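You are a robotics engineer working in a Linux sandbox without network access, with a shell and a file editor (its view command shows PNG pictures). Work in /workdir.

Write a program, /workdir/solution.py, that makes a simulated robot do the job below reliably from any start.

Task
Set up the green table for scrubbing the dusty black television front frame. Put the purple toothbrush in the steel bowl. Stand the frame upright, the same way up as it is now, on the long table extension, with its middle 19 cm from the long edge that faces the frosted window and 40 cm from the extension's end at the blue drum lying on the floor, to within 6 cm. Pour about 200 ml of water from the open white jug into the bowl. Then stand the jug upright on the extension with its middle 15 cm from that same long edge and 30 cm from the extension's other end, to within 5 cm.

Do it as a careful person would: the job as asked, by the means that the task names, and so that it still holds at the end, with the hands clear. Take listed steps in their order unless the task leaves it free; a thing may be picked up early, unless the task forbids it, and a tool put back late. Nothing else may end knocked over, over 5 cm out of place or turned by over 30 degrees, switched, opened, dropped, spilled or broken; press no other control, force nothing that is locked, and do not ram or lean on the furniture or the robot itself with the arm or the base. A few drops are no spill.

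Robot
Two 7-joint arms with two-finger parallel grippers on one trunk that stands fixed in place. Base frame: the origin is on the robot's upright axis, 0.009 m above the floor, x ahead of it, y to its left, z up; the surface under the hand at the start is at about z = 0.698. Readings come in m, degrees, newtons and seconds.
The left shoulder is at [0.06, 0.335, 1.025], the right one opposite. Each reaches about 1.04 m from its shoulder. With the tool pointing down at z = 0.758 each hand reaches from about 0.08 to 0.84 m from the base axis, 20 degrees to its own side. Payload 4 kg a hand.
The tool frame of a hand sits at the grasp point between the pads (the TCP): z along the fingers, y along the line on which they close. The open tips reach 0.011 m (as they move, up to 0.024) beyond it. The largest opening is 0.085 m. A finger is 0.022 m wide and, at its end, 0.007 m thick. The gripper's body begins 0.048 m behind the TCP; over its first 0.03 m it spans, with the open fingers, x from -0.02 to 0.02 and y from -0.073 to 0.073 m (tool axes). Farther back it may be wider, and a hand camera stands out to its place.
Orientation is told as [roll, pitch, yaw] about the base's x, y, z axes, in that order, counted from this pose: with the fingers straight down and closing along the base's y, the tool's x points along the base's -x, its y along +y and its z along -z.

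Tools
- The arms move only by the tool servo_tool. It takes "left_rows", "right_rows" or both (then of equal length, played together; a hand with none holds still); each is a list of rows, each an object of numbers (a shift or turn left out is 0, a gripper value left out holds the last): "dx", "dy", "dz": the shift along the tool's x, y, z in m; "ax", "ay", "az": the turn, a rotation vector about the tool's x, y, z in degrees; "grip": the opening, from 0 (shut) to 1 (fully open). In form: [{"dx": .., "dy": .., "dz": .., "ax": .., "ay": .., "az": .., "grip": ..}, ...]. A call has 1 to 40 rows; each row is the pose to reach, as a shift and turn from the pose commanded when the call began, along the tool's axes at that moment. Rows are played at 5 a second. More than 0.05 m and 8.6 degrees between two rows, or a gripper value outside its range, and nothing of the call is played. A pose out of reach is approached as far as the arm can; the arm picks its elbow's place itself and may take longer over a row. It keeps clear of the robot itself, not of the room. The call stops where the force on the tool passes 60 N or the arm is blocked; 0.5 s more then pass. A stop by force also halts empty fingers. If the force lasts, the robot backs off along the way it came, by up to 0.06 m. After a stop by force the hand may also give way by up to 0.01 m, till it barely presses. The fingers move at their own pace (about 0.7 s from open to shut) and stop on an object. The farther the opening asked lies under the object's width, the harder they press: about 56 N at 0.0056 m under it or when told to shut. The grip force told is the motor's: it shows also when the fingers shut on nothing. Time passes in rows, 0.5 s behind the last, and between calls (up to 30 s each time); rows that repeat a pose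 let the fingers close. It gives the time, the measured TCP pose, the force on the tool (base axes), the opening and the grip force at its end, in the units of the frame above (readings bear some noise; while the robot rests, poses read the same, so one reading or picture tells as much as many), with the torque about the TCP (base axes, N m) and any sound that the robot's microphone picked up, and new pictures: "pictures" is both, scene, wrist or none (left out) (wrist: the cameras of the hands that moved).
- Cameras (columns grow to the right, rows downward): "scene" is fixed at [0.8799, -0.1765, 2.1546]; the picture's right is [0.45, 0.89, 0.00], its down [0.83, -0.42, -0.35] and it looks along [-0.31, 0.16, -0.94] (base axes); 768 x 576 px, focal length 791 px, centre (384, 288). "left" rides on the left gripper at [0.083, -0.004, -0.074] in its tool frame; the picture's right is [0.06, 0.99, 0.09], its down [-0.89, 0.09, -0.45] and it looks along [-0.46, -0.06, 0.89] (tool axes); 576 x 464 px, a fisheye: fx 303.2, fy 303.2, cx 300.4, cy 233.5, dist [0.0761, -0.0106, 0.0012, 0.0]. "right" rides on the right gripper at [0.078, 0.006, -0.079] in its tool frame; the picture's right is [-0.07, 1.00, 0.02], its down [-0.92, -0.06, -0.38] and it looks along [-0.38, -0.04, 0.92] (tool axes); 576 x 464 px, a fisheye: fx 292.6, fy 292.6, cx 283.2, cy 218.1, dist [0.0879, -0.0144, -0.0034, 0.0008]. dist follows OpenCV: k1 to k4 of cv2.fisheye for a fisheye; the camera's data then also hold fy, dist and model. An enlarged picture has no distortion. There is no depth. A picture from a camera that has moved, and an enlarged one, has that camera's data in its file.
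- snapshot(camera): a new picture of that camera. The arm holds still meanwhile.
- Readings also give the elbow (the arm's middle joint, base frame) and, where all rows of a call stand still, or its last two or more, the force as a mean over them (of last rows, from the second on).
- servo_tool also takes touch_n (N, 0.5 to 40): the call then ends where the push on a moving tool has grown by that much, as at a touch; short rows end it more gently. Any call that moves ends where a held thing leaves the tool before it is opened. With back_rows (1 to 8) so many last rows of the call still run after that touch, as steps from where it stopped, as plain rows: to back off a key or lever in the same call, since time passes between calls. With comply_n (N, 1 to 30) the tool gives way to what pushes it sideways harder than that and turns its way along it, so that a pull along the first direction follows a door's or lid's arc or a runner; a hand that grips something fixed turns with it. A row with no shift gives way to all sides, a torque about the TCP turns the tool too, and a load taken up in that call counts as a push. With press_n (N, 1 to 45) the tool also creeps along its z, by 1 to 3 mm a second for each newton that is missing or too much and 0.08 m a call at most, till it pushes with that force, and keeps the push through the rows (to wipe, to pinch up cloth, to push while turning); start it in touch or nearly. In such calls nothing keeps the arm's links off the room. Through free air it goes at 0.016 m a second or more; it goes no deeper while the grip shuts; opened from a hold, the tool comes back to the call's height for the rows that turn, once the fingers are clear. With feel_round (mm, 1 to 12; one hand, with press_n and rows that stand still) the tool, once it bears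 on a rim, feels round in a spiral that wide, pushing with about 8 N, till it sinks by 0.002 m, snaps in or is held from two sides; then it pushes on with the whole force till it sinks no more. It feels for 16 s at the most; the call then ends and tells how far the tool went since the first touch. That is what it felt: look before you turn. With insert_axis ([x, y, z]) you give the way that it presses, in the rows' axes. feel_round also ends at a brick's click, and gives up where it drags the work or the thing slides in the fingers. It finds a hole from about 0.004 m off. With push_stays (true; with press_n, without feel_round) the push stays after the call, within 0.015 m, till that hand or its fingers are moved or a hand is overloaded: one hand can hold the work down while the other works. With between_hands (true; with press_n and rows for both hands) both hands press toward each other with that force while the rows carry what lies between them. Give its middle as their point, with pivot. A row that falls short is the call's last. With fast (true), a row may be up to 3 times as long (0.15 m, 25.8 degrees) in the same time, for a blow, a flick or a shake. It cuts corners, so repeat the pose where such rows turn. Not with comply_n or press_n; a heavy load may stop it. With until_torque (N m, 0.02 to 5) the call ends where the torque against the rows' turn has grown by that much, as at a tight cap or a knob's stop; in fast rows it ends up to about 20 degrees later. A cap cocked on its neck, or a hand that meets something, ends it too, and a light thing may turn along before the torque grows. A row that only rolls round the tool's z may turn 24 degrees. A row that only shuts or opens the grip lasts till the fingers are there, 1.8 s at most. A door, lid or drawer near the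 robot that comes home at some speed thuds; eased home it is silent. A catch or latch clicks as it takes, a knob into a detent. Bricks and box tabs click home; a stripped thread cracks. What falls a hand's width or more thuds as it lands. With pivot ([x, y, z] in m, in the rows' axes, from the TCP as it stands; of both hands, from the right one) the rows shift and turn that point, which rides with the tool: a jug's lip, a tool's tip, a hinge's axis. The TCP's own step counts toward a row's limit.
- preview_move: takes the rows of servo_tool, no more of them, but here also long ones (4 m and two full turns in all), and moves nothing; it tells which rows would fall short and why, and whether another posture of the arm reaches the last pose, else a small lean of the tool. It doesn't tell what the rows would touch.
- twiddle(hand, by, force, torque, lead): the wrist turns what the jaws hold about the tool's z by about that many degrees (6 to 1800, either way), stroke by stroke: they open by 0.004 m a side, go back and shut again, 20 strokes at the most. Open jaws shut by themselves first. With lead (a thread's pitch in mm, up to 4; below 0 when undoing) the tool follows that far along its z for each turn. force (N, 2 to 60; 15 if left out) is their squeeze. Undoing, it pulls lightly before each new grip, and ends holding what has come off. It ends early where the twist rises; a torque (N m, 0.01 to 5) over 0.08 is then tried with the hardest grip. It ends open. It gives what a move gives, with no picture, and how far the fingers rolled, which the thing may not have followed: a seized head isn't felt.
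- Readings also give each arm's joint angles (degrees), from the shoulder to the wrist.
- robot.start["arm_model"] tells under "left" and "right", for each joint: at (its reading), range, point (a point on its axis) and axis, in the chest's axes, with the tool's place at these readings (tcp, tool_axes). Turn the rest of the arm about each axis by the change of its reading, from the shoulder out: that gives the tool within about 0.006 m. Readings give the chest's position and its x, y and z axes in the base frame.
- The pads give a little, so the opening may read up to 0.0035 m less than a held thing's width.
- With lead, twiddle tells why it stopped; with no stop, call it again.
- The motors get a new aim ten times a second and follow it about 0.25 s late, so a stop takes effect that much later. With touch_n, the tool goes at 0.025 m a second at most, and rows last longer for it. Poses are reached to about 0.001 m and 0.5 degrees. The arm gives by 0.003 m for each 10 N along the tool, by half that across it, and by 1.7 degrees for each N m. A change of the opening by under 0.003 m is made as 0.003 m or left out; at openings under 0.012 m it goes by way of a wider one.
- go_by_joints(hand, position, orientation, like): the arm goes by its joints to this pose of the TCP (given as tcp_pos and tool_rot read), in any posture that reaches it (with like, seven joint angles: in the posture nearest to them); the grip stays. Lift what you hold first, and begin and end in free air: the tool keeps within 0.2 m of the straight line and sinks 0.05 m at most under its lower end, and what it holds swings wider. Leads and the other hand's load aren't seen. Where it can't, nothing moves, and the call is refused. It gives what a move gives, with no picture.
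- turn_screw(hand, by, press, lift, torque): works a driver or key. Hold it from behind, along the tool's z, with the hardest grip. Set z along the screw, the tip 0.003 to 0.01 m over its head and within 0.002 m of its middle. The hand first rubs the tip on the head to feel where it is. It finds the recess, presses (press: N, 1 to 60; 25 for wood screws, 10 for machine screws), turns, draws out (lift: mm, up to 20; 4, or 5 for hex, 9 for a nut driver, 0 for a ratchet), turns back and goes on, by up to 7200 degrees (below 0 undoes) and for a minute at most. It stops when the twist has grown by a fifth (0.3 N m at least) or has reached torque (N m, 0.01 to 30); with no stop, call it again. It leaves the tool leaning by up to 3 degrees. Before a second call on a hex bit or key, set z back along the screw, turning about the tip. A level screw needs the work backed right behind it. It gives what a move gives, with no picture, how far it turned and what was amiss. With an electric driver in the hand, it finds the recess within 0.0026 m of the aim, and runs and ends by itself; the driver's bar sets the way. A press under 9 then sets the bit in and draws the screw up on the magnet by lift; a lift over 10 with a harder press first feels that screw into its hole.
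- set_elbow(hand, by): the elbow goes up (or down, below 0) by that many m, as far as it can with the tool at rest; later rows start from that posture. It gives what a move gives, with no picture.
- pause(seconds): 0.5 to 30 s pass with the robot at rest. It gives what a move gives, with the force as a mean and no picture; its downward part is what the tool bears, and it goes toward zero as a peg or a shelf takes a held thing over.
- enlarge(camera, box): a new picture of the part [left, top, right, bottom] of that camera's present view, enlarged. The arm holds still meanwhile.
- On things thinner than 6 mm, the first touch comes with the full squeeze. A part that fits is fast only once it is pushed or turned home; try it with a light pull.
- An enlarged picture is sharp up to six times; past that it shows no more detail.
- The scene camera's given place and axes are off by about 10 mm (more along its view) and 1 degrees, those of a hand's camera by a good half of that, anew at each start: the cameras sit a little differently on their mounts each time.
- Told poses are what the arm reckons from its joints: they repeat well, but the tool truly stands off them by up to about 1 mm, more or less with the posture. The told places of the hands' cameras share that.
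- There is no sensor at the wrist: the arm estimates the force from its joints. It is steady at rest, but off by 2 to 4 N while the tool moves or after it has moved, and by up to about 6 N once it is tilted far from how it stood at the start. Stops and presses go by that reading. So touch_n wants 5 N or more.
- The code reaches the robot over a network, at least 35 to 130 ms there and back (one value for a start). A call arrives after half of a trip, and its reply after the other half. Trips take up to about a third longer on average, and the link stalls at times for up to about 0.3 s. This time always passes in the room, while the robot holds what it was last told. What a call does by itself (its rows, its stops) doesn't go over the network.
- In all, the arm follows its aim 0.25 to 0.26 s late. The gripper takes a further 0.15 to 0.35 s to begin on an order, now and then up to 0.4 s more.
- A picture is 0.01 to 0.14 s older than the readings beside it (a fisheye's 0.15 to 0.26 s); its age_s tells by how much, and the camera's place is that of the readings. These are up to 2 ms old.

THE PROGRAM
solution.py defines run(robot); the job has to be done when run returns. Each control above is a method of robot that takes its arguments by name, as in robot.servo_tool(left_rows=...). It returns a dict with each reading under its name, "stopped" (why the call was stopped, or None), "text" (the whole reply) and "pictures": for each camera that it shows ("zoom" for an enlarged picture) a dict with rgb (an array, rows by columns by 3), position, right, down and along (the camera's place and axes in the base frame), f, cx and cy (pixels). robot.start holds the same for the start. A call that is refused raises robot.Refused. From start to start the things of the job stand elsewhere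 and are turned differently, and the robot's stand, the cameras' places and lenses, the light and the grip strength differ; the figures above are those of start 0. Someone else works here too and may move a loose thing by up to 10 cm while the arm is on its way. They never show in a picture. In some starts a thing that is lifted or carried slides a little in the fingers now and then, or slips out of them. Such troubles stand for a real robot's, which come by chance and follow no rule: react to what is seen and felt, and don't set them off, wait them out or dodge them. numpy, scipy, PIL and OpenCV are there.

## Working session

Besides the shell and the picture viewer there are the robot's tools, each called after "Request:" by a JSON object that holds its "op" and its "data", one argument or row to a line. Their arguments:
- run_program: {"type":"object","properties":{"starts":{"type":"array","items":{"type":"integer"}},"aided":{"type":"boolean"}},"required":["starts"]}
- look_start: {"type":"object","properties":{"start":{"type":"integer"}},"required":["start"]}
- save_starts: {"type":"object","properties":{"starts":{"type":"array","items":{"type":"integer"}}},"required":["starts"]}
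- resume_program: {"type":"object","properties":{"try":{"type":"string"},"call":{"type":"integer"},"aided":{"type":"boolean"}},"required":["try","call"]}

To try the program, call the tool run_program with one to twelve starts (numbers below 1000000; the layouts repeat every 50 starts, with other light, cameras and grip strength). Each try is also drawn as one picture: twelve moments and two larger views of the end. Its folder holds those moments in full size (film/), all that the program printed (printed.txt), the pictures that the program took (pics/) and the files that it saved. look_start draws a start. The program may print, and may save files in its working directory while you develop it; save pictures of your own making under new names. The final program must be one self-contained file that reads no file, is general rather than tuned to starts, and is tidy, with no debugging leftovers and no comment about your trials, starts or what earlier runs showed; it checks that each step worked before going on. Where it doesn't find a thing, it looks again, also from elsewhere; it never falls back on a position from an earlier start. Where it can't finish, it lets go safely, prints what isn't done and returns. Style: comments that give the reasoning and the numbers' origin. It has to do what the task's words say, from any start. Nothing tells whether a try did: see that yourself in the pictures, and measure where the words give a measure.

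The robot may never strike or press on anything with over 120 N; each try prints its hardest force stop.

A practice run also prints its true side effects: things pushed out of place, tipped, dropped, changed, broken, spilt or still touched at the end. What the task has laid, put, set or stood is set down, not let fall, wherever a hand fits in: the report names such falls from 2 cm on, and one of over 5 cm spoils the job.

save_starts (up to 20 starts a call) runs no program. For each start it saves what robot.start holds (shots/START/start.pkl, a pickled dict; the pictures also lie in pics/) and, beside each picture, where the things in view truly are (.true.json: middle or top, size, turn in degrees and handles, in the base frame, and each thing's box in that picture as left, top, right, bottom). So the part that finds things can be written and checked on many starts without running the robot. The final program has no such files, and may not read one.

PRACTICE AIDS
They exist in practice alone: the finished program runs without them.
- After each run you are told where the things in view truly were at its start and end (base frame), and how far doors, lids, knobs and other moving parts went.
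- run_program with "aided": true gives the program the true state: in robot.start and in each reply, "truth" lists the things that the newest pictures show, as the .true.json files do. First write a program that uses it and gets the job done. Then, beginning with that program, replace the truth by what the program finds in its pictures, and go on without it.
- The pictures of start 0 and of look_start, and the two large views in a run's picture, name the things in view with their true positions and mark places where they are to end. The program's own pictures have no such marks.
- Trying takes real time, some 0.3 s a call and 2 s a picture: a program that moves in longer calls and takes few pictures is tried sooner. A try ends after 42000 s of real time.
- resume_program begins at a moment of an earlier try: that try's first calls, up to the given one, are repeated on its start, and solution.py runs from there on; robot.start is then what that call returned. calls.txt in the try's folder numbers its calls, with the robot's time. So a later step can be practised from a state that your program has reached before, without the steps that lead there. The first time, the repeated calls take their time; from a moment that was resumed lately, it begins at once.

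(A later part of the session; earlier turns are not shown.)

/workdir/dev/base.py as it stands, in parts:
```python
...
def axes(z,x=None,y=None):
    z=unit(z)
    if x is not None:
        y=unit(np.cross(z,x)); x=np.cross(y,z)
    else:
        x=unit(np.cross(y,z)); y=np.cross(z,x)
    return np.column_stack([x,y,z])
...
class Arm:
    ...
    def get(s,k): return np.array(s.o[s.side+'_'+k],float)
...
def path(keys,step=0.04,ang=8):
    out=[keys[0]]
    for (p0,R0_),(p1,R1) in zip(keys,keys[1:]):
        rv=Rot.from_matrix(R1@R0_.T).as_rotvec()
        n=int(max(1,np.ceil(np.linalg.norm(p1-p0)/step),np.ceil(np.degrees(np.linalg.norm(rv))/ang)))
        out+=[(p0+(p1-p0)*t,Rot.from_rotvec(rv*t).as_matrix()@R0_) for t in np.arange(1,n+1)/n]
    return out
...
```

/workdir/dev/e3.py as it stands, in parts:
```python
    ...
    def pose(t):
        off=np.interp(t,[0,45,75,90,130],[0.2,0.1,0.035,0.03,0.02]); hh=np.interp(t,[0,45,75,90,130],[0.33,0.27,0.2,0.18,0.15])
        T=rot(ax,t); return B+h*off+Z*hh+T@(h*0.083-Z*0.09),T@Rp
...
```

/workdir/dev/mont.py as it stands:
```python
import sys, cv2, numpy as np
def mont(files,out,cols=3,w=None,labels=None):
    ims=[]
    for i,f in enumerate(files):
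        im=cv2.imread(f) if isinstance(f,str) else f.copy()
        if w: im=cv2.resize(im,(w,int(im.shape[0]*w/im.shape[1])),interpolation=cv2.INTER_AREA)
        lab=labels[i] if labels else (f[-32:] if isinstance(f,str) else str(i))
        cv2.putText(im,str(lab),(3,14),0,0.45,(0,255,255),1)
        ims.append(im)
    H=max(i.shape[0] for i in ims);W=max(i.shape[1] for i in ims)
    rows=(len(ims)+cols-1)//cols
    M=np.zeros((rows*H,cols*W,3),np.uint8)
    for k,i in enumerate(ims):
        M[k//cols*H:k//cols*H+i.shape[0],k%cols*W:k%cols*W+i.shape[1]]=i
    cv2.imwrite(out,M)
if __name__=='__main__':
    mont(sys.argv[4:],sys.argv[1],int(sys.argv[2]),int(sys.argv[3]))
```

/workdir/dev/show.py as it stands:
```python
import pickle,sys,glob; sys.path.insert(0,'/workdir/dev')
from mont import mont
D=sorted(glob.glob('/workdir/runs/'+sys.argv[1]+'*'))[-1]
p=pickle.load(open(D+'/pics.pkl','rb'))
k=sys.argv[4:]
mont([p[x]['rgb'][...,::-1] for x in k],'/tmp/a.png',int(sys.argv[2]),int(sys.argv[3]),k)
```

Request:
{"op": "run_program", "data": {
  "starts": [0,1,4,5,9,12,13,15,18,21,25,28],
  "aided": true
}}

```text
start 0: the program ran to its end; ended at 39 s after 20 calls; force stops 0; side effects: none; picture: runs/009_start0/film.png
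truly, at the start (base frame, m): purple toothbrush middle [0.744, 0.042, 0.706], turned 26.0 degrees; wash bowl middle [0.596, -0.142, 0.743], turned 8.0 degrees; television front frame middle [0.726, 0.262, 0.86], turned -69.0 degrees; table extension top [0.436, -0.044, 0.698], turned -88.0 degrees; water jug middle [0.338, -0.213, 0.83], turned -47.0 degrees
truly, at the end (base frame, m): purple toothbrush middle [0.744, 0.042, 0.706], turned 26.0 degrees; wash bowl middle [0.596, -0.142, 0.743], turned 8.0 degrees; television front frame middle [0.726, 0.262, 0.86], turned -69.0 degrees; table extension top [0.436, -0.044, 0.698], turned -88.0 degrees; water jug middle [0.338, -0.213, 0.83], turned -47.0 degrees
[ 24.7  -9.8 -12.6 121.7  64.8  35.  -84.3]
[15.1  3.9 -5.5 99.1  1.6 45.   3. ]
[-35.6  25.6  11.8  72.3 -32.9 116.7 142.9]

start 1: the program ran to its end; ended at 33 s after 20 calls; force stops 0; side effects: none; picture: runs/009_start1/film.png
truly, at the start (base frame, m): purple toothbrush middle [0.756, 0.082, 0.723], turned 27.0 degrees; wash bowl middle [0.619, -0.139, 0.76], turned -87.0 degrees; television front frame middle [0.736, 0.306, 0.88], turned -69.0 degrees; table extension top [0.443, -0.008, 0.715], turned -87.0 degrees; water jug middle [0.401, -0.155, 0.849], turned 5.0 degrees
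truly, at the end (base frame, m): purple toothbrush middle [0.756, 0.082, 0.723], turned 27.0 degrees; wash bowl middle [0.619, -0.139, 0.76], turned -87.0 degrees; television front frame middle [0.736, 0.306, 0.88], turned -69.0 degrees; table extension top [0.443, -0.008, 0.715], turned -87.0 degrees; water jug middle [0.401, -0.155, 0.849], turned 5.0 degrees
[ 10.4  -8.5 -26.5 121.1  68.1  37.2 -88.7]
[ 12.3   3.5  -8.1 100.8   1.6  42.4   0.4]
[-36.   26.5  11.1  71.7 -33.1 117.5 139.8]

start 4: the program ran to its end; ended at 42 s after 20 calls; force stops 0; side effects: none; picture: runs/009_start4/film.png
truly, at the start (base frame, m): purple toothbrush middle [0.745, -0.104, 0.731], turned 18.0 degrees; wash bowl middle [0.598, -0.293, 0.769], turned -106.0 degrees; television front frame middle [0.76, 0.124, 0.891], turned -77.0 degrees; table extension top [0.416, -0.145, 0.724], turned -96.0 degrees; water jug middle [0.348, -0.329, 0.86], turned -108.0 degrees
truly, at the end (base frame, m): purple toothbrush middle [0.745, -0.104, 0.731], turned 18.0 degrees; wash bowl middle [0.598, -0.293, 0.769], turned -106.0 degrees; television front frame middle [0.76, 0.124, 0.891], turned -77.0 degrees; table extension top [0.416, -0.145, 0.724], turned -96.0 degrees; water jug middle [0.348, -0.329, 0.86], turned -108.0 degrees
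[ 31.5  -8.4  -8.5 118.5  58.8  40.7 -84.7]
[ 13.    3.1  -4.3 102.2  -7.5  39.    8.2]
[-47.   29.   -9.4  69.5 -28.1 117.5 130.5]

start 5: the program ran to its end; ended at 35 s after 20 calls; force stops 0; side effects: none; picture: runs/009_start5/film.png
truly, at the start (base frame, m): purple toothbrush middle [0.766, -0.081, 0.72], turned 18.0 degrees; wash bowl middle [0.649, -0.295, 0.757], turned 177.0 degrees; television front frame middle [0.78, 0.144, 0.876], turned -77.0 degrees; table extension top [0.443, -0.122, 0.712], turned -96.0 degrees; water jug middle [0.328, -0.2, 0.846], turned 160.0 degrees
truly, at the end (base frame, m): purple toothbrush middle [0.766, -0.081, 0.72], turned 18.0 degrees; wash bowl middle [0.649, -0.295, 0.757], turned 177.0 degrees; television front frame middle [0.78, 0.144, 0.876], turned -77.0 degrees; table extension top [0.443, -0.122, 0.712], turned -96.0 degrees; water jug middle [0.328, -0.2, 0.846], turned 160.0 degrees
[ 25.2  -8.  -12.7 115.3  51.8  43.  -71.4]
[ 14.1   1.9  -6.6 107.1   0.4  31.4  -6.9]
[-44.3  28.2  -0.6  73.8 -32.5 117.5 129.9]

start 9: the program ran to its end; ended at 36 s after 20 calls; force stops 0; side effects: none; picture: runs/009_start9/film.png
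truly, at the start (base frame, m): purple toothbrush middle [0.799, -0.011, 0.73], turned 18.0 degrees; wash bowl middle [0.632, -0.21, 0.767], turned -96.0 degrees; television front frame middle [0.812, 0.213, 0.886], turned -77.0 degrees; table extension top [0.477, -0.053, 0.722], turned -96.0 degrees; water jug middle [0.425, -0.239, 0.856], turned 87.0 degrees
truly, at the end (base frame, m): purple toothbrush middle [0.799, -0.011, 0.73], turned 18.0 degrees; wash bowl middle [0.632, -0.21, 0.767], turned -96.0 degrees; television front frame middle [0.812, 0.213, 0.886], turned -77.0 degrees; table extension top [0.477, -0.053, 0.722], turned -96.0 degrees; water jug middle [0.425, -0.239, 0.856], turned 87.0 degrees
[ 31.4  -3.6 -13.3 112.5  57.5  55.  -87.7]
[ 16.    2.4  -6.8 102.8   8.8  40.1 -11.4]
[-34.9  26.5  16.3  73.7 -37.4 117.5 138.4]

start 12: the program ran to its end; ended at 37 s after 20 calls; force stops 0; side effects: none; picture: runs/009_start12/film.png
truly, at the start (base frame, m): purple toothbrush middle [0.776, 0.05, 0.746], turned 27.0 degrees; wash bowl middle [0.6, -0.148, 0.784], turned 89.0 degrees; television front frame middle [0.755, 0.278, 0.906], turned -69.0 degrees; table extension top [0.456, -0.042, 0.738], turned -87.0 degrees; water jug middle [0.375, -0.185, 0.875], turned -2.0 degrees
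truly, at the end (base frame, m): purple toothbrush middle [0.776, 0.05, 0.746], turned 27.0 degrees; wash bowl middle [0.6, -0.148, 0.784], turned 89.0 degrees; television front frame middle [0.755, 0.278, 0.906], turned -69.0 degrees; table extension top [0.456, -0.042, 0.738], turned -87.0 degrees; water jug middle [0.375, -0.185, 0.875], turned -2.0 degrees
[ 29.2  -6.5 -12.9 116.   57.5  48.  -84.9]
[ 15.6   2.6  -7.1 103.2   4.2  36.9 -10.3]
[-44.4  26.3   0.4  73.7 -32.4 117.5 131.2]

start 13: the program ran to its end; ended at 35 s after 20 calls; force stops 0; side effects: none; picture: runs/009_start13/film.png
truly, at the start (base frame, m): purple toothbrush middle [0.776, -0.063, 0.737], turned 18.0 degrees; wash bowl middle [0.604, -0.264, 0.775], turned -96.0 degrees; television front frame middle [0.791, 0.165, 0.897], turned -77.0 degrees; table extension top [0.447, -0.104, 0.729], turned -96.0 degrees; water jug middle [0.379, -0.216, 0.866], turned -173.0 degrees
truly, at the end (base frame, m): purple toothbrush middle [0.776, -0.063, 0.737], turned 18.0 degrees; wash bowl middle [0.604, -0.264, 0.775], turned -96.0 degrees; television front frame middle [0.791, 0.165, 0.897], turned -77.0 degrees; table extension top [0.447, -0.104, 0.729], turned -96.0 degrees; water jug middle [0.379, -0.216, 0.866], turned -173.0 degrees
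[ 28.1  -6.5 -14.5 118.3  65.1  46.2 -91.4]
[14.7  3.8 -6.1 99.6  4.  44.8 -2.1]
[-35.   25.8  13.3  72.4 -34.3 116.  140.8]

start 15: the program ran to its end; ended at 39 s after 20 calls; force stops 0; side effects: none; picture: runs/009_start15/film.png
truly, at the start (base frame, m): purple toothbrush middle [0.75, -0.048, 0.731], turned 18.0 degrees; wash bowl middle [0.519, -0.211, 0.768], turned -94.0 degrees; television front frame middle [0.763, 0.176, 0.887], turned -77.0 degrees; table extension top [0.427, -0.09, 0.723], turned -96.0 degrees; water jug middle [0.294, -0.145, 0.857], turned -5.0 degrees
truly, at the end (base frame, m): purple toothbrush middle [0.75, -0.048, 0.731], turned 18.0 degrees; wash bowl middle [0.519, -0.211, 0.768], turned -94.0 degrees; television front frame middle [0.763, 0.176, 0.887], turned -77.0 degrees; table extension top [0.427, -0.09, 0.723], turned -96.0 degrees; water jug middle [0.294, -0.145, 0.857], turned -5.0 degrees
[ 10.9  -9.5 -25.5 120.5  63.2  36.8 -82.1]
[14.2  4.1 -6.6 97.9 -0.2 47.2 -0.2]
[-35.9  25.6  11.1  71.2 -31.1 117.8 138.7]

start 18: the program ran to its end; ended at 35 s after 20 calls; force stops 0; side effects: none; picture: runs/009_start18/film.png
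truly, at the start (base frame, m): purple toothbrush middle [0.806, 0.079, 0.722], turned 29.0 degrees; wash bowl middle [0.713, -0.144, 0.759], turned 3.0 degrees; television front frame middle [0.779, 0.302, 0.878], turned -67.0 degrees; table extension top [0.497, -0.022, 0.714], turned -85.0 degrees; water jug middle [0.456, -0.123, 0.848], turned 179.0 degrees
truly, at the end (base frame, m): purple toothbrush middle [0.806, 0.079, 0.722], turned 29.0 degrees; wash bowl middle [0.713, -0.144, 0.759], turned 3.0 degrees; television front frame middle [0.779, 0.302, 0.878], turned -67.0 degrees; table extension top [0.497, -0.022, 0.714], turned -85.0 degrees; water jug middle [0.456, -0.123, 0.848], turned 179.0 degrees
[ 10.7  -6.8 -29.  119.8  66.8  40.5 -92.4]
[ 12.8   2.4  -7.5 104.   -0.7  37.5   0.2]
[-40.8  27.4   4.3  72.5 -31.8 117.5 137.1]

start 21: the program ran to its end; ended at 35 s after 20 calls; force stops 0; side effects: none; picture: runs/009_start21/film.png
truly, at the start (base frame, m): purple toothbrush middle [0.822, 0.064, 0.745], turned 26.0 degrees; wash bowl middle [0.68, -0.16, 0.783], turned -88.0 degrees; television front frame middle [0.804, 0.293, 0.905], turned -69.0 degrees; table extension top [0.502, -0.023, 0.737], turned -88.0 degrees; water jug middle [0.453, -0.126, 0.874], turned 3.0 degrees
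truly, at the end (base frame, m): purple toothbrush middle [0.822, 0.064, 0.745], turned 26.0 degrees; wash bowl middle [0.68, -0.16, 0.783], turned -88.0 degrees; television front frame middle [0.804, 0.293, 0.905], turned -69.0 degrees; table extension top [0.502, -0.023, 0.737], turned -88.0 degrees; water jug middle [0.453, -0.126, 0.874], turned 3.0 degrees
[ 12.9  -8.3 -24.1 119.9  64.9  37.1 -89.5]
[ 14.2   2.9  -7.4 104.1   3.7  35.6  -4.3]
[-41.2  26.8   3.7  73.4 -33.5 117.4 136.4]

start 25: the program ran to its end; ended at 35 s after 20 calls; force stops 0; side effects: none; picture: runs/009_start25/film.png
truly, at the start (base frame, m): purple toothbrush middle [0.799, 0.146, 0.719], turned 30.0 degrees; wash bowl middle [0.732, -0.087, 0.756], turned -86.0 degrees; television front frame middle [0.765, 0.368, 0.875], turned -65.0 degrees; table extension top [0.492, 0.038, 0.711], turned -84.0 degrees; water jug middle [0.459, -0.154, 0.845], turned 178.0 degrees
truly, at the end (base frame, m): purple toothbrush middle [0.799, 0.146, 0.719], turned 30.0 degrees; wash bowl middle [0.732, -0.087, 0.756], turned -86.0 degrees; television front frame middle [0.765, 0.368, 0.875], turned -65.0 degrees; table extension top [0.492, 0.038, 0.711], turned -84.0 degrees; water jug middle [0.459, -0.154, 0.845], turned 178.0 degrees
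[  9.8  -8.4 -27.4 120.7  66.4  36.7 -86.7]
[ 9.2  4.4 -6.9 98.5 -9.4 46.6 13.9]
[-51.   29.5 -19.5  67.  -21.1 115.8 130.4]

start 28: the program ran to its end; ended at 37 s after 20 calls; force stops 0; side effects: none; picture: runs/009_start28/film.png
truly, at the start (base frame, m): purple toothbrush middle [0.759, 0.016, 0.732], turned 26.0 degrees; wash bowl middle [0.567, -0.196, 0.769], turned 1.0 degrees; television front frame middle [0.743, 0.24, 0.888], turned -70.0 degrees; table extension top [0.444, -0.068, 0.724], turned -88.0 degrees; water jug middle [0.321, -0.195, 0.858], turned 78.0 degrees
truly, at the end (base frame, m): purple toothbrush middle [0.759, 0.016, 0.732], turned 26.0 degrees; wash bowl middle [0.567, -0.196, 0.769], turned 1.0 degrees; television front frame middle [0.743, 0.24, 0.888], turned -70.0 degrees; table extension top [0.444, -0.068, 0.724], turned -88.0 degrees; water jug middle [0.321, -0.195, 0.858], turned 78.0 degrees
[ 27.9  -6.2 -14.  118.1  65.4  46.8 -90.7]
[  8.1   3.   -8.8 103.5  -6.   36.   13.1]
[-45.9  29.3  -7.5  69.6 -30.6 117.5 136.1]
```

```bash
cd /workdir; python3 dev/show.py 009_start21 4 440 left0 left1 left2 left3 right1 right2 right3 right4
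```

```text
(no output)
```

View /tmp/a.png

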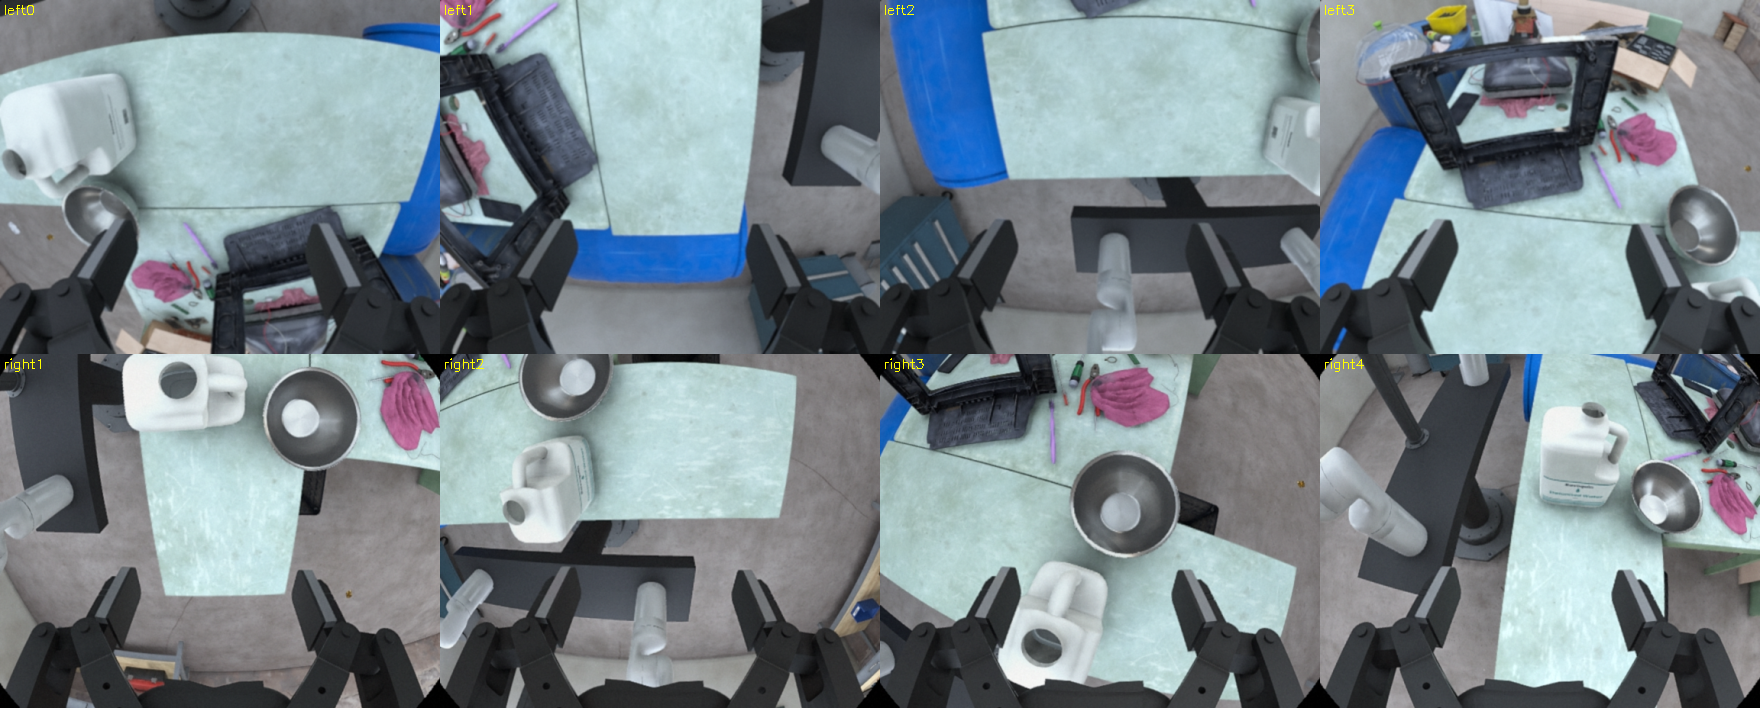

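```bash
cd /workdir; mkdir -p src; cat > src/10_geometry.py <<'E'
import itertools

import cv2
import numpy as np
from scipy.optimize import least_squares, minimize
from scipy.spatial import ConvexHull
from scipy.spatial.transform import Rotation

# --------------------------------------------------------------------------------------
# Geometry. Lengths are metres, angles degrees; a pose is (position, rotation matrix).
# --------------------------------------------------------------------------------------

X, Y, Z = np.eye(3)
FINGERS_DOWN = np.diag([-1.0, 1.0, -1.0])  # the tool's axes when it reads [0, 0, 0]


class Trouble(Exception):
    """Something is not as the step needs it."""


def unit(v):
    return np.asarray(v, float) / np.linalg.norm(v)


def flat(v):
    """The level part of a vector."""
    return np.asarray(v, float) * [1, 1, 0]


def turn(axis, degrees):
    return Rotation.from_rotvec(unit(axis) * np.radians(degrees)).as_matrix()


def heading(yaw):
    return turn(Z, yaw) @ X


def yaw_of(v):
    return float(np.degrees(np.arctan2(v[1], v[0])))


def wrap(degrees):
    return (degrees + 180) % 360 - 180


def tool_axes(fingers, closing):
    """The tool's rotation from the way its fingers point and the line they close on."""
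    z = unit(fingers)
    x = unit(np.cross(closing, z))
    return np.column_stack([x, np.cross(z, x), z])


def shifted(pose, by):
    return pose[0] + by, pose[1]


def backed(pose, by):
    """The pose drawn back along its own fingers."""
    return shifted(pose, -by * pose[1][:, 2])


def compose(a, b):
    return a[0] + a[1] @ b[0], a[1] @ b[1]


def inverse(pose):
    return -pose[1].T @ pose[0], pose[1].T


def between(poses, step, angle):
    """Poses along straight lines through the given ones, without the first."""
    out = []
    for (p0, r0), (p1, r1) in zip(poses, poses[1:]):
        spin = Rotation.from_matrix(r1 @ r0.T).as_rotvec()
        n = max(1, np.linalg.norm(p1 - p0) / step, np.degrees(np.linalg.norm(spin)) / angle)
        for t in np.linspace(0, 1, int(np.ceil(n)) + 1)[1:]:
            out.append((p0 + t * (p1 - p0), Rotation.from_rotvec(t * spin).as_matrix() @ r0))
    return out


def circle(radius, z, n=48):
    a = np.arange(n) * 2 * np.pi / n
    return np.column_stack([radius * np.cos(a), radius * np.sin(a), np.full(n, z)])


def box(xs, ys, zs):
    return np.array(list(itertools.product(xs, ys, zs)), float)


E
cat > src/20_view.py <<'E'
# --------------------------------------------------------------------------------------
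# Pictures
# --------------------------------------------------------------------------------------


class View:
    """A picture together with the place of its camera."""

    def __init__(self, reply, camera, key=None):
        picture = reply["pictures"][key or camera]
        self.camera = camera
        self.rgb = np.asarray(picture["rgb"], np.float32)
        self.focal = np.array([picture["f"], picture.get("fy", picture["f"])])
        # The told centre counts from the picture's edge, arrays from the first pixel's middle.
        self.centre = np.array([picture["cx"], picture["cy"]]) - 0.5
        self.fisheye = picture["dist"] if picture.get("model") == "fisheye" else None
        self.told = (np.array(picture["position"], float),
                     np.column_stack([picture["right"], picture["down"], picture["along"]]))
        self.carrier = (np.zeros(3), np.eye(3)) if camera == "scene" else tool_pose(reply, camera)
        self.position, self.axes = self.told
        self.free = np.ones(self.rgb.shape[:2], np.float32)
        if camera != "scene":
            self._hide_fingers(reply[camera + "_gripper_width"] / 2)

    def correct(self, error):
        """Allow for the mount's error: a shift and a turn in the axes of what carries it."""
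        carrier = self.carrier[1]
        self.position = self.told[0] + carrier @ error[:3]
        self.axes = Rotation.from_rotvec(carrier @ error[3:]).as_matrix() @ self.told[1]
        return self

    def _hide_fingers(self, half):
        """Blank the hand's own fingers and body (the gripper's told sizes, 4 mm wider)."""
        for side in (-1, 1):
            root = box((-0.02, 0.02), side * np.array([half - 0.004, half + 0.03]), [-0.025])
            tip = box((-0.015, 0.015), side * np.array([half - 0.004, half + 0.013]),
                      [0.028 - 0.3 * half])
            body = box((-0.024, 0.024), (0, side * 0.077), (-0.075, -0.055))
            for part in (np.vstack([tip, root]), np.vstack([root, body])):
                self.hide(part @ self.carrier[1].T + self.carrier[0])

    def hide(self, corners):
        """Leave out the pixels that a convex solid covers."""
        a, b = np.triu_indices(len(corners), 1)
        points = np.vstack([corners, (corners[a] + corners[b]) / 2])
        points = points[(points - self.position) @ self.axes[:, 2] > 0.01]
        if len(points) > 2:
            cv2.fillConvexPoly(self.free, cv2.convexHull(self.pixels(points).astype(np.int32)), 0)

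    def _stretch(self, angle):
        return np.polyval([*self.fisheye[::-1], 1], angle * angle)

    def pixels(self, points):
        q = (points - self.position) @ self.axes
        if self.fisheye is None:
            scale = 1 / np.maximum(q[..., 2], 1e-3)
        else:
            off = np.hypot(q[..., 0], q[..., 1]) + 1e-12
            angle = np.minimum(np.arctan2(off, q[..., 2]), 1.5)
            scale = angle * self._stretch(angle) / off
        return q[..., :2] * scale[..., None] * self.focal + self.centre

    def on_plane(self, pixels, z):
        """Where the pixels' rays meet the level plane at height z."""
        q = (pixels - self.centre) / self.focal
        if self.fisheye is not None:
            off = np.linalg.norm(q, axis=-1) + 1e-12
            angle = off
            for _ in range(10):
                angle = off / self._stretch(angle)
            q = q * (np.tan(angle) / off)[..., None]
        rays = q @ self.axes[:, :2].T + self.axes[:, 2]
        return self.position + rays * ((z - self.position[2]) / rays[..., 2])[..., None]

    def at(self, points, image=None):
        """The picture's (or another image's) values where it shows the points."""
        return sample(self.rgb if image is None else image, self.pixels(points))

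    def sees(self, points):
        return self.at(points, self.free) > 0.99


def sample(image, pixels):
    """Interpolated values at pixels of shape (n, 2) or (n, m, 2); zero outside the image."""
    grid = pixels.reshape(len(pixels), -1, 2).astype(np.float32)
    values = cv2.remap(image, grid, None, cv2.INTER_LINEAR)
    return values.reshape(pixels.shape[:-1] + image.shape[2:])


def blur(image, sigma):
    return cv2.GaussianBlur(np.asarray(image, np.float32), (0, 0), sigma)


def level_grid(xs, ys, z, step):
    """Points of a level plane: rows run along x, columns along y."""
    x, y = np.meshgrid(np.arange(*xs, step), np.arange(*ys, step), indexing="ij")
    return np.stack([x, y, np.full_like(x, z)], -1)


def tints(rgb, table_colour):
    """Lightness, redness and blueness against the table top, as logarithms.

    Taking the table as the reference cancels each camera's brightness and colour cast.
    """
    r, g, b = np.moveaxis(np.log((rgb + 4) / (table_colour + 4)), -1, 0)
    return (r + g + b) / 3, r - g, b - g


def is_table(rgb, table_colour):
    light, red, blue = tints(rgb, table_colour)
    return (light > -0.35) & (np.abs(red) < 0.065) & (np.abs(blue) < 0.08)


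def tool_pose(reply, side):
    spin = Rotation.from_euler("xyz", reply[side + "_tool_rot"], degrees=True).as_matrix()
    return np.array(reply[side + "_tcp_pos"], float), spin @ FINGERS_DOWN


E
cat > src/30_table.py <<'E'
# --------------------------------------------------------------------------------------
# The table: its colour, its height and the extension's edges
# --------------------------------------------------------------------------------------

WORK_X, WORK_Y = (0.1, 1.1), (-0.95, 0.85)  # all that the arms can reach ahead of the trunk


def table_colours(views, z):
    """Each camera's colour for the table top, which fills most of the room under the hands."""
    grid = level_grid((0.35, 0.55), (-0.5, 0.5), z, 0.005)
    seen = {}
    for view in views:
        seen.setdefault(view.camera, []).append(view.at(grid)[view.sees(grid)])
    return {camera: np.median(np.vstack(rgb), 0) for camera, rgb in seen.items()}


def mottle(view, grid, colour):
    """The top's stains and scratches as if seen from above, and where they can be seen."""
    rgb = view.at(grid)
    good = (is_table(blur(rgb, 2), colour) & view.sees(grid)).astype(np.uint8)
    good = cv2.erode(cv2.dilate(good, np.ones((3, 3))), np.ones((9, 9))).astype(np.float32)
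    light = tints(rgb, colour)[0] * good
    fine = blur(light, 1.2) / (blur(good, 1.2) + 1e-3) - blur(light, 5) / (blur(good, 5) + 1e-3)
    return np.clip(fine, -0.03, 0.03) * good, good


def common_spots(views, z, colours, reach):
    """Pixels at which pairs of views show the same 10 cm patch of the table top."""
    step, half = 0.002, 24
    grid = level_grid(WORK_X, WORK_Y, z, step)
    maps = [mottle(view, grid, colours[view.camera]) for view in views]
    far = half + int(reach / step)
    spots = []
    for i, j in itertools.combinations(range(len(views)), 2):
        both = cv2.blur(maps[i][1] * maps[j][1], (2 * half, 2 * half))
        pairs = []
        for r, c in itertools.product(range(far, grid.shape[0] - far, half),
                                      range(far, grid.shape[1] - far, half)):
            if both[r, c] < 0.75:
                continue
            fit = cv2.matchTemplate(maps[j][0][r - far:r + far, c - far:c + far],
                                    maps[i][0][r - half:r + half, c - half:c + half],
                                    cv2.TM_CCOEFF_NORMED)
            _, best, _, (dc, dr) = cv2.minMaxLoc(fit)
            if best > 0.55:  # unrelated patches of this size correlate up to about 0.35
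                shift = step * np.array([dr + half - far, dc + half - far, 0])
                pairs.append((grid[r, c], grid[r, c] + shift))
        if pairs:
            a, b = np.swapaxes(pairs, 0, 1)
            spots.append((views[i], views[i].pixels(a), views[j], views[j].pixels(b)))
    return spots


def calibrate(views, z, colours):
    """The table's height and the cameras' mount errors that make all views agree on the top."""
    cameras = sorted(colours)
    # The told uncertainty per axis: 10 mm and 1 degree, a good half of it on the hands.
    spread = np.concatenate([np.repeat([0.007, 0.012], 3) * (1 if c == "scene" else 0.55)
                             for c in cameras])

    def apply(x):
        errors = dict(zip(cameras, x[1:].reshape(-1, 6)))
        for view in views:
            view.correct(errors[view.camera])
        return errors

    def misfit(x, spots):
        apply(x)
        gaps = [(a.on_plane(pa, x[0]) - b.on_plane(pb, x[0]))[:, :2].ravel()
                for a, pa, b, pb in spots]
        return np.concatenate([*gaps, 0.001 * x[1:] / spread])

    x = np.r_[z, np.zeros(len(spread))]
    for reach in (0.07, 0.012):
        spots = common_spots(views, x[0], colours, reach)
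        if sum(len(spot[1]) for spot in spots) < 40:
            raise Trouble("the pictures of the table top don't match")
        x = least_squares(misfit, x, args=(spots,), loss="soft_l1", f_scale=0.001, x_scale=0.01).x
        errors = apply(x)
    return x[0], errors


E
cat > dev/lib.py <<'E'
import glob,pickle,json,time,sys
for f in sorted(glob.glob('/workdir/src/*.py')): exec(compile(open(f).read(),f,'exec'))
sys.path.insert(0,'/workdir/dev')
from mont import mont
np.set_printoptions(suppress=True,linewidth=220,precision=4)
S9=[0,1,4,5,9,12,13,15,18,21,25,28]
def load(run):
    p=pickle.load(open(f'/workdir/runs/{run}/pics.pkl','rb')); V={}
    for k,v in p.items():
        cam=v.get('cam','left'); o=dict(v['o']); o['pictures']={cam:v}; V[k]=View(o,cam)
    return V
def true(s):
    th={}
    for c in ['scene','left','right']:
        for t in json.load(open(f'/workdir/shots/{s%50}/pics/000_{c}.true.json'))['things']: th[t['name'].split()[-1]]=t
    return th
E
cat > dev/t4.py <<'E'
exec(open('dev/lib.py').read())
cal={}
for s in S9:
    V=load(f'009_start{s}'); T=true(s); t=time.time()
    vs=[V[k] for k in V if k not in('scene0',)]
    col=table_colours(vs,0.7)
    z,err=calibrate(vs,0.7,col); t=time.time()-t
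    sp=common_spots(vs,z,col,0.012)
    g=np.concatenate([(a.on_plane(pa,z)-b.on_plane(pb,z))[:,:2] for a,pa,b,pb in sp])
    print(s,'dz %.1f'%(1000*(z-T['extension']['top'][2])),len(g),sum(len(x[1]) for x in sp if x[2].camera=='scene'),'res %.2f'%(1000*g.std()),*[np.r_[e[:3]*1000,np.degrees(e[3:])].round(1) for e in err.values()],'%.1fs'%t)
    cal[s]=(z,err,col)
    if s in(0,21): print('  ',{k:table_colours([v],z)[v.camera].round() .astype(int).tolist() for k,v in V.items()})
pickle.dump(cal,open('dev/cal.pkl','wb'))
ims=[(V[k].rgb*(0.5+0.5*V[k].free[...,None])+(1-V[k].free[...,None])*[60,0,0]).astype(np.uint8)[...,::-1] for k in ('left3','right3')]
mont(ims,'/tmp/a.png',2,450)
E
python3 dev/t4.py
```

```text
Traceback (most recent call last):
  File "/workdir/dev/t4.py", line 4, in <module>
    V=load(f'009_start{s}'); T=true(s); t=time.time()
  File "<string>", line 10, in load
  File "/workdir/src/20_view.py", line 19, in __init__
    self.carrier = (np.zeros(3), np.eye(3)) if camera == "scene" else tool_pose(reply, camera)
                                                                      ~~~~~~~~~^^^^^^^^^^^^^^^
  File "/workdir/src/20_view.py", line 115, in tool_pose
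    spin = Rotation.from_euler("xyz", reply[side + "_tool_rot"], degrees=True).as_matrix()
                                      ~~~~~^^^^^^^^^^^^^^^^^^^^
KeyError: 'left_tool_rot'
```

View /tmp/a.png

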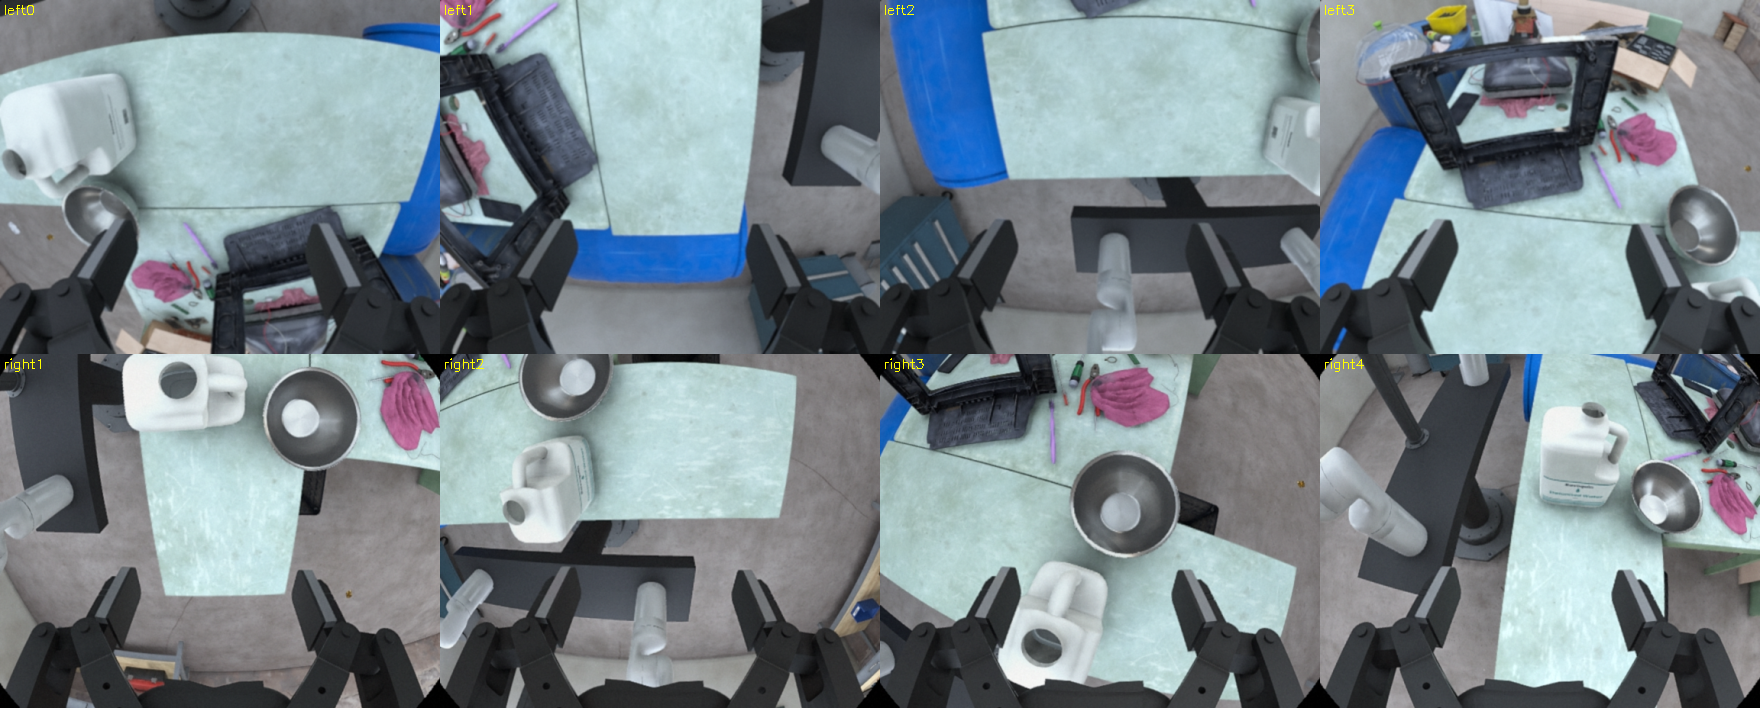

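```bash
cd /workdir; python3 - <<'E'
s=open('src/20_view.py').read()
s=s.replace('''    def __init__(self, reply, camera, key=None):
        picture = reply["pictures"][key or camera]
''','''    def __init__(self, picture, camera, readings):
''').replace('''        self.carrier = (np.zeros(3), np.eye(3)) if camera == "scene" else tool_pose(reply, camera)
''','''        self.carrier = (np.zeros(3), np.eye(3))
''').replace('''            self._hide_fingers(reply[camera''','''            self.carrier = tool_pose(readings, camera)
            self._hide_fingers(readings[camera''').replace('tool_pose(reply, side)','tool_pose(readings, side)').replace('reply[side','readings[side')
open('src/20_view.py','w').write(s)
s=open('dev/lib.py').read()
s=s.replace("""        cam=v.get('cam','left'); o=dict(v['o']); o['pictures']={cam:v}; V[k]=View(o,cam)
""","""        cam=v['cam']; o=dict(v['o'])
        if cam!='scene' and 'clock' not in o:
            v0=V[cam+'0']; mount=compose(inverse(v0.told),v0.carrier)
            tp=compose((v['position'],np.column_stack([v['right'],v['down'],v['along']])),mount)
            o={cam+'_tcp_pos':tp[0],cam+'_tool_rot':Rotation.from_matrix(tp[1]@FINGERS_DOWN).as_euler('xyz',degrees=True),cam+'_gripper_width':0.0853}
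        V[k]=View(v,cam,o)
""")
open('dev/lib.py','w').write(s)
E
rm /tmp/a.png; python3 dev/t4.py
```

```text
0 dz -1.7 2654 799 res 1.13 [-0.9 -0.7 -2.1  0.7  0.   0.5] [-5.9 -1.3 13.8  0.5  0.1 -0.1] [  7.2 -14.2  10.7   1.    0.5   0.8] 4.7s
   {'left0': [200, 216, 214], 'right0': [190, 206, 215], 'scene0': [192, 203, 214], 'left1': [210, 226, 225], 'left2': [201, 216, 214], 'right1': [210, 226, 236], 'right2': [201, 218, 227], 'left3': [194, 209, 207], 'right3': [194, 210, 218], 'right4': [193, 209, 218], 'scene1': [195, 206, 217]}
1 dz 0.7 2695 796 res 1.31 [-1.7  2.1 -5.  -0.4 -0.3  0.5] [-1.8  0.5 -2.  -0.   0.2  0. ] [-7.9 -1.  -5.7  0.4  0.8  0.5] 4.9s
4 dz -0.8 3001 849 res 1.24 [ -1.    5.4 -11.    0.3  -0.7   0.1] [ 2.7  4.7  1.4 -0.   0.   0.3] [-4.1  9.8 -5.5  0.8  0.6  0.1] 4.9s
5 dz 0.7 3118 817 res 1.05 [ 2.8  5.7 -5.7 -0.2  0.3 -0.3] [ 1.7 -2.3 -6.  -0.1  0.3 -0.2] [ -5.   13.9 -10.4   0.2   0.4   0.3] 5.0s
9 dz 0.6 2926 733 res 1.39 [ 1.5 -6.1  3.  -0.2 -0.3 -0.1] [ 1.9  0.4 -8.2 -0.2  0.4 -0.6] [-2.3 -1.3  6.5  0.1 -0.4  0.4] 5.1s
12 dz 2.6 2516 811 res 1.05 [-1.7 -1.8 -3.1  0.2 -0.3  0.4] [-2.4  2.8  4.   0.  -0.2 -0.1] [-19.    8.5  -9.5  -0.2  -0.8   0.2] 5.2s
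13 dz -0.7 1659 477 res 1.59 [  8.    2.3 -11.7   0.2  -0.4  -0.7] [ 2.7  1.6 -3.  -0.1  0.5 -0.3] [-12.8   2.3  -4.3   0.1  -0.9  -0.2] 4.4s
15 dz 0.3 2592 794 res 1.92 [-5.9  6.1  9.4 -0.   0.5 -0.2] [-13.4   4.2  12.5  -0.1   0.3   0.7] [-0.5 -0.7  4.9 -0.2 -0.8  0.5] 4.2s
18 dz 1.9 2378 698 res 1.90 [-8.7  2.   4.2  0.6 -0.2  0.3] [ 2.2  2.2  0.1 -0.2  0.1  0.7] [-7.  -1.8 -2.3  0.8 -1.9 -1. ] 4.6s
21 dz -0.1 2218 629 res 1.31 [-2.   4.6  9.5 -0.2 -0.2 -0.5] [ 0.4 -1.2 -2.4 -0.4  0.4  0. ] [ 3.1 -3.4 12.7  0.7 -0.6  0.6] 4.2s
   {'left0': [175, 203, 206], 'right0': [189, 218, 217], 'scene0': [199, 204, 206], 'left1': [187, 217, 220], 'left2': [177, 205, 208], 'right1': [197, 224, 224], 'right2': [184, 211, 210], 'left3': [184, 215, 218], 'right3': [175, 201, 199], 'right4': [190, 218, 217], 'scene1': [203, 207, 210]}
25 dz 1.7 2361 551 res 1.51 [ 3.1 -1.  -8.3  0.2 -0.2  0. ] [-6.6 -2.8  9.5  0.2 -0.1  0.2] [ 0.5 -9.  12.1  0.9  0.7 -0.3] 5.3s
28 dz -1.5 2613 819 res 0.68 [-1.  -0.7  5.5  0.1 -0.5 -0.7] [ 2.4 -0.1 16.3  0.3 -0.2  0. ] [ 2.9 -8.2  2.9  1.3 -0.2 -0.1] 4.1s
```

View /tmp/a.png

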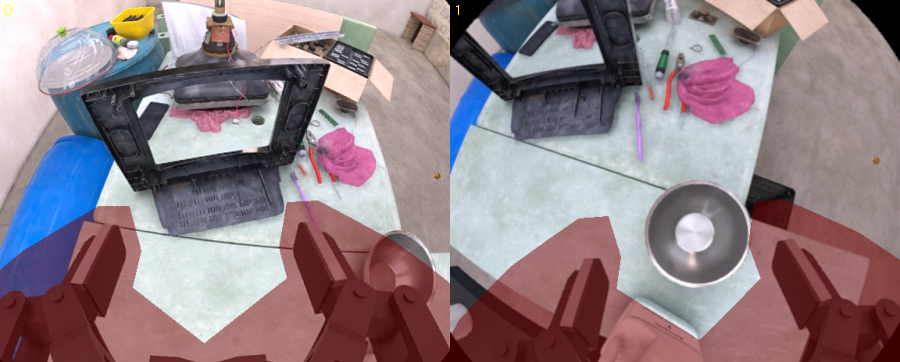

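```bash
cd /workdir; python3 - <<'E'
s=open('src/20_view.py').read()
a=s.index("        self.carrier = (np.zeros(3)"); b=s.index("    def hide(self")
s=s[:a]+'''        self.readings = readings
        self.carrier = (np.zeros(3), np.eye(3)) if camera == "scene" else tool_pose(readings, camera)
        self.correct(np.zeros(6))
        self.hide_fingers()

    def correct(self, error):
        """Allow for the mount's error: a shift and a turn in the axes of what carries it."""
        carrier = self.carrier[1]
        self.position = self.told[0] + carrier @ error[:3]
        self.axes = Rotation.from_rotvec(carrier @ error[3:]).as_matrix() @ self.told[1]

    def hide_fingers(self):
        """Leave out the hand's own fingers and body (the gripper's told sizes, 3 mm wider)."""
        self.free = np.ones(self.rgb.shape[:2], np.float32)
        if self.camera == "scene":
            return
        half = self.readings[self.camera + "_gripper_width"] / 2
        for side in (-1, 1):
            tip = box((-0.014, 0.014), side * (half + np.array([-0.003, 0.01])),
                      [tip_reach(2 * half) + 0.003])
            root = box((-0.016, 0.016), side * (half + np.array([-0.003, 0.02])),
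                       [tip_reach(2 * half) - 0.04])
            body = box((-0.023, 0.023), (0, side * 0.076), (-0.08, -0.062))
            for part in (np.vstack([tip, root]), np.vstack([root, body])):
                self.hide(part @ self.carrier[1].T + self.carrier[0])

'''+s[b:]
s=s.replace('''def tool_pose(''','''def tip_reach(opening):
    """How far the fingertips stand beyond the TCP: they swing from 0.024 shut to 0.011 open."""
    return 0.024 - 0.013 * (opening / 0.085) ** 2


def tool_pose(''')
open('src/20_view.py','w').write(s)
s=open('src/30_table.py').read()
s+='''class Extension:
    """The long table extension, measured from its edge at the window and from its two ends.

    The robot stands at the extension's free long edge with the frosted window at its back,
    so the edge that faces the window is the one nearest to the robot.
    """

    def __init__(self, views, z, colours):
        step = 0.004
        grid = level_grid(WORK_X, WORK_Y, z, step)
        seen, green, blue = np.zeros((3, *grid.shape[:2]))
        for view in views:
            rgb, sees = view.at(grid), view.sees(grid)
            seen += sees
            green += sees & is_table(rgb, colours[view.camera])
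            blue += sees & (rgb[..., 2] > 1.8 * rgb[..., 0] + 20)
        # What stands on the top hides other parts of it in each view; a majority sees past it.
        _, labels = cv2.connectedComponents((green > 0.5 * seen).astype(np.uint8))
        top = labels == 1 + np.argmax(np.bincount(labels.ravel())[1:])

        columns = np.flatnonzero(top.sum(0) * step > 0.2)
        edge = grid[top[:, columns].argmax(0), columns]
        line = least_squares(lambda k: np.polyval(k, edge[:, 1]) - edge[:, 0],
                             [0, np.median(edge[:, 0])], loss="cauchy", f_scale=step).x
        self.along = unit([line[0], 1, 0])
        self.across = np.cross(self.along, Z)
        self.origin = np.array([line[1] - step / 2, 0, z])

        depth, run = (grid - self.origin) @ self.across, (grid - self.origin) @ self.along
        strips = [run[top & (abs(depth - d) < step)] for d in np.arange(0.04, 0.26, 0.02)]
        self.ends = np.median([(strip.min(), strip.max()) for strip in strips], 0)
        drum = [np.sum((blue > 0.5 * seen) & beyond)
                for beyond in (run < self.ends[0], run > self.ends[1])]
        self.drum_end = int(np.argmax(drum))
        # Away from the drum the extension stands out beyond the main table: its width shows.
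        self.width = np.percentile(depth[top & (abs(run - self.ends[1 - self.drum_end]) < 0.15)], 99)
        if not (1.0 < self.ends[1] - self.ends[0] < 1.6 and 0.28 < self.width < 0.46):
            raise Trouble("the table extension's edges aren't found")

    def spot(self, from_edge, from_end, drum_end):
        """The point so far from the window's edge and from the drum's end (or the other one)."""
        end = self.drum_end if drum_end else 1 - self.drum_end
        run = self.ends[end] + (-from_end if end else from_end)
        return self.origin + from_edge * self.across + run * self.along


'''
open('src/30_table.py','w').write(s)
s=open('dev/lib.py').read()
s+='''
def loadc(s):
    V=load(f'009_start{s}'); z,err,col=pickle.load(open('/workdir/dev/cal.pkl','rb'))[s]
    for v in V.values(): v.correct(err[v.camera]); v.hide_fingers(); v.colour=col[v.camera]
    return V,z,col
def extra(run,key,cam,s=0):
    V,z,col=loadc(s); err=pickle.load(open('/workdir/dev/cal.pkl','rb'))[s][1]
    v=pickle.load(open(f'/workdir/runs/{run}/pics.pkl','rb'))[key]; o={}
    if cam!='scene':
        v0=V[cam+'0']; mount=compose(inverse(v0.told),v0.carrier)
        tp=compose((v['position'],np.column_stack([v['right'],v['down'],v['along']])),mount)
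        o={cam+'_tcp_pos':tp[0],cam+'_tool_rot':Rotation.from_matrix(tp[1]@FINGERS_DOWN).as_euler('xyz',degrees=True),cam+'_gripper_width':0.0853}
    w=View(v,cam,o); w.correct(err[cam]); w.hide_fingers(); w.colour=col[cam]; return w
def plane(v,o,a,b,ar,br,step=0.0005,gain=1):
    A,B=np.meshgrid(np.arange(*ar,step),np.arange(br[1],br[0],-step)); P=o+A[...,None]*a+B[...,None]*b
    im=np.ascontiguousarray(np.clip(v.at(P)*gain,0,255).astype(np.uint8)[...,::-1])
    for t in np.arange(-0.4,0.4,0.02):
        for u in np.arange(-0.4,0.4,0.02):
            big=abs(t*10-round(t*10))<1e-6 and abs(u*10-round(u*10))<1e-6
            cv2.circle(im,(int(round((t-ar[0])/step)),int(round((br[1]-u)/step))),3 if big else 1,(0,0,255) if abs(t)+abs(u)>1e-6 else (255,0,0),-1)
    return im
'''
open('dev/lib.py','w').write(s)
E
cat > dev/t5.py <<'E'
exec(open('dev/lib.py').read())
for s in S9:
    V,z,col=loadc(s); T=true(s)['extension']
    e=Extension([V[k] for k in V if k!='scene0'],z,col)
    c=e.origin+e.across*e.width/2+e.along*e.ends.mean()
    print(s,(1000*(c-T['top'])).round(),round(np.diff(e.ends)[0]-T['size'][0],3),round(e.width-T['size'][1],3),round(yaw_of(-e.along)-T['yaw'],1),e.drum_end)
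T=true(0); V,z,col=loadc(0)
j=T['jug']; J=np.array([*j['centre'][:2],j['foot_top_z'][0]]); h=heading(j['yaw']); sc=j['size'][2]/0.268
ims=[plane(extra('005_start0','sidez','left'),J,h*sc,Z*sc,(-0.12,0.12),(-0.01,0.29),0.0006)]
ims+=[plane(extra('003_start0','zjug','scene'),J+Z*0.21*sc,h*sc,np.cross(Z,h)*sc,(-0.12,0.14),(-0.14,0.16),0.0006)]
f=T['frame']; F=np.array([*f['centre'][:2],f['foot_top_z'][0]]); u=heading(f['yaw']); v=np.cross(Z,u)
mont(ims+[(V[k].rgb*(0.5+0.5*V[k].free[...,None])+(1-V[k].free[...,None])*[60,0,0]).astype(np.uint8)[...,::-1] for k in ('right3',)],'/tmp/a.png',3)
p7=lambda k: extra('007_start0',k,'left')
ims=[plane(p7('a'),F+v*0.065*sc,u*sc,Z*sc,(-0.26,0.26),(-0.03,0.37),0.001,1.5),plane(p7('b'),F+v*0.065*sc,u*sc,Z*sc,(-0.26,0.26),(-0.03,0.37),0.001,1.5)]
zf=extra('003_start0','zframe','scene')
ims+=[plane(zf,F+Z*0.329*sc,u*sc,v*sc,(-0.26,0.26),(-0.15,0.15),0.001,1.3),plane(zf,F+Z*0.003,u*sc,v*sc,(-0.26,0.26),(-0.15,0.15),0.001,1.3)]
mont(ims,'/tmp/b.png',2)
E
rm -f /tmp/a.png /tmp/b.png; python3 dev/t5.py
```

```text
0 [-2.  0. -2.] 0.014 0.003 0.2 1
1 [-2. -1.  1.] 0.007 0.003 -0.3 1
4 [-3. -2. -1.] 0.011 0.003 -0.1 1
5 [-2. -4.  1.] 0.006 0.003 0.0 1
9 [-3. -1.  1.] 0.009 0.005 0.2 1Traceback (most recent call last):
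  File "/workdir/dev/t5.py", line 4, in <module>
    e=Extension([V[k] for k in V if k!='scene0'],z,col)
  File "/workdir/src/30_table.py", line 120, in __init__
    raise Trouble("the table extension's edges aren't found")
Trouble: the table extension's edges aren't found
```

View /tmp/a.png

```text
The path /tmp/a.png does not exist. Please provide a valid path.
```

View /tmp/b.png

```text
The path /tmp/b.png does not exist. Please provide a valid path.
```

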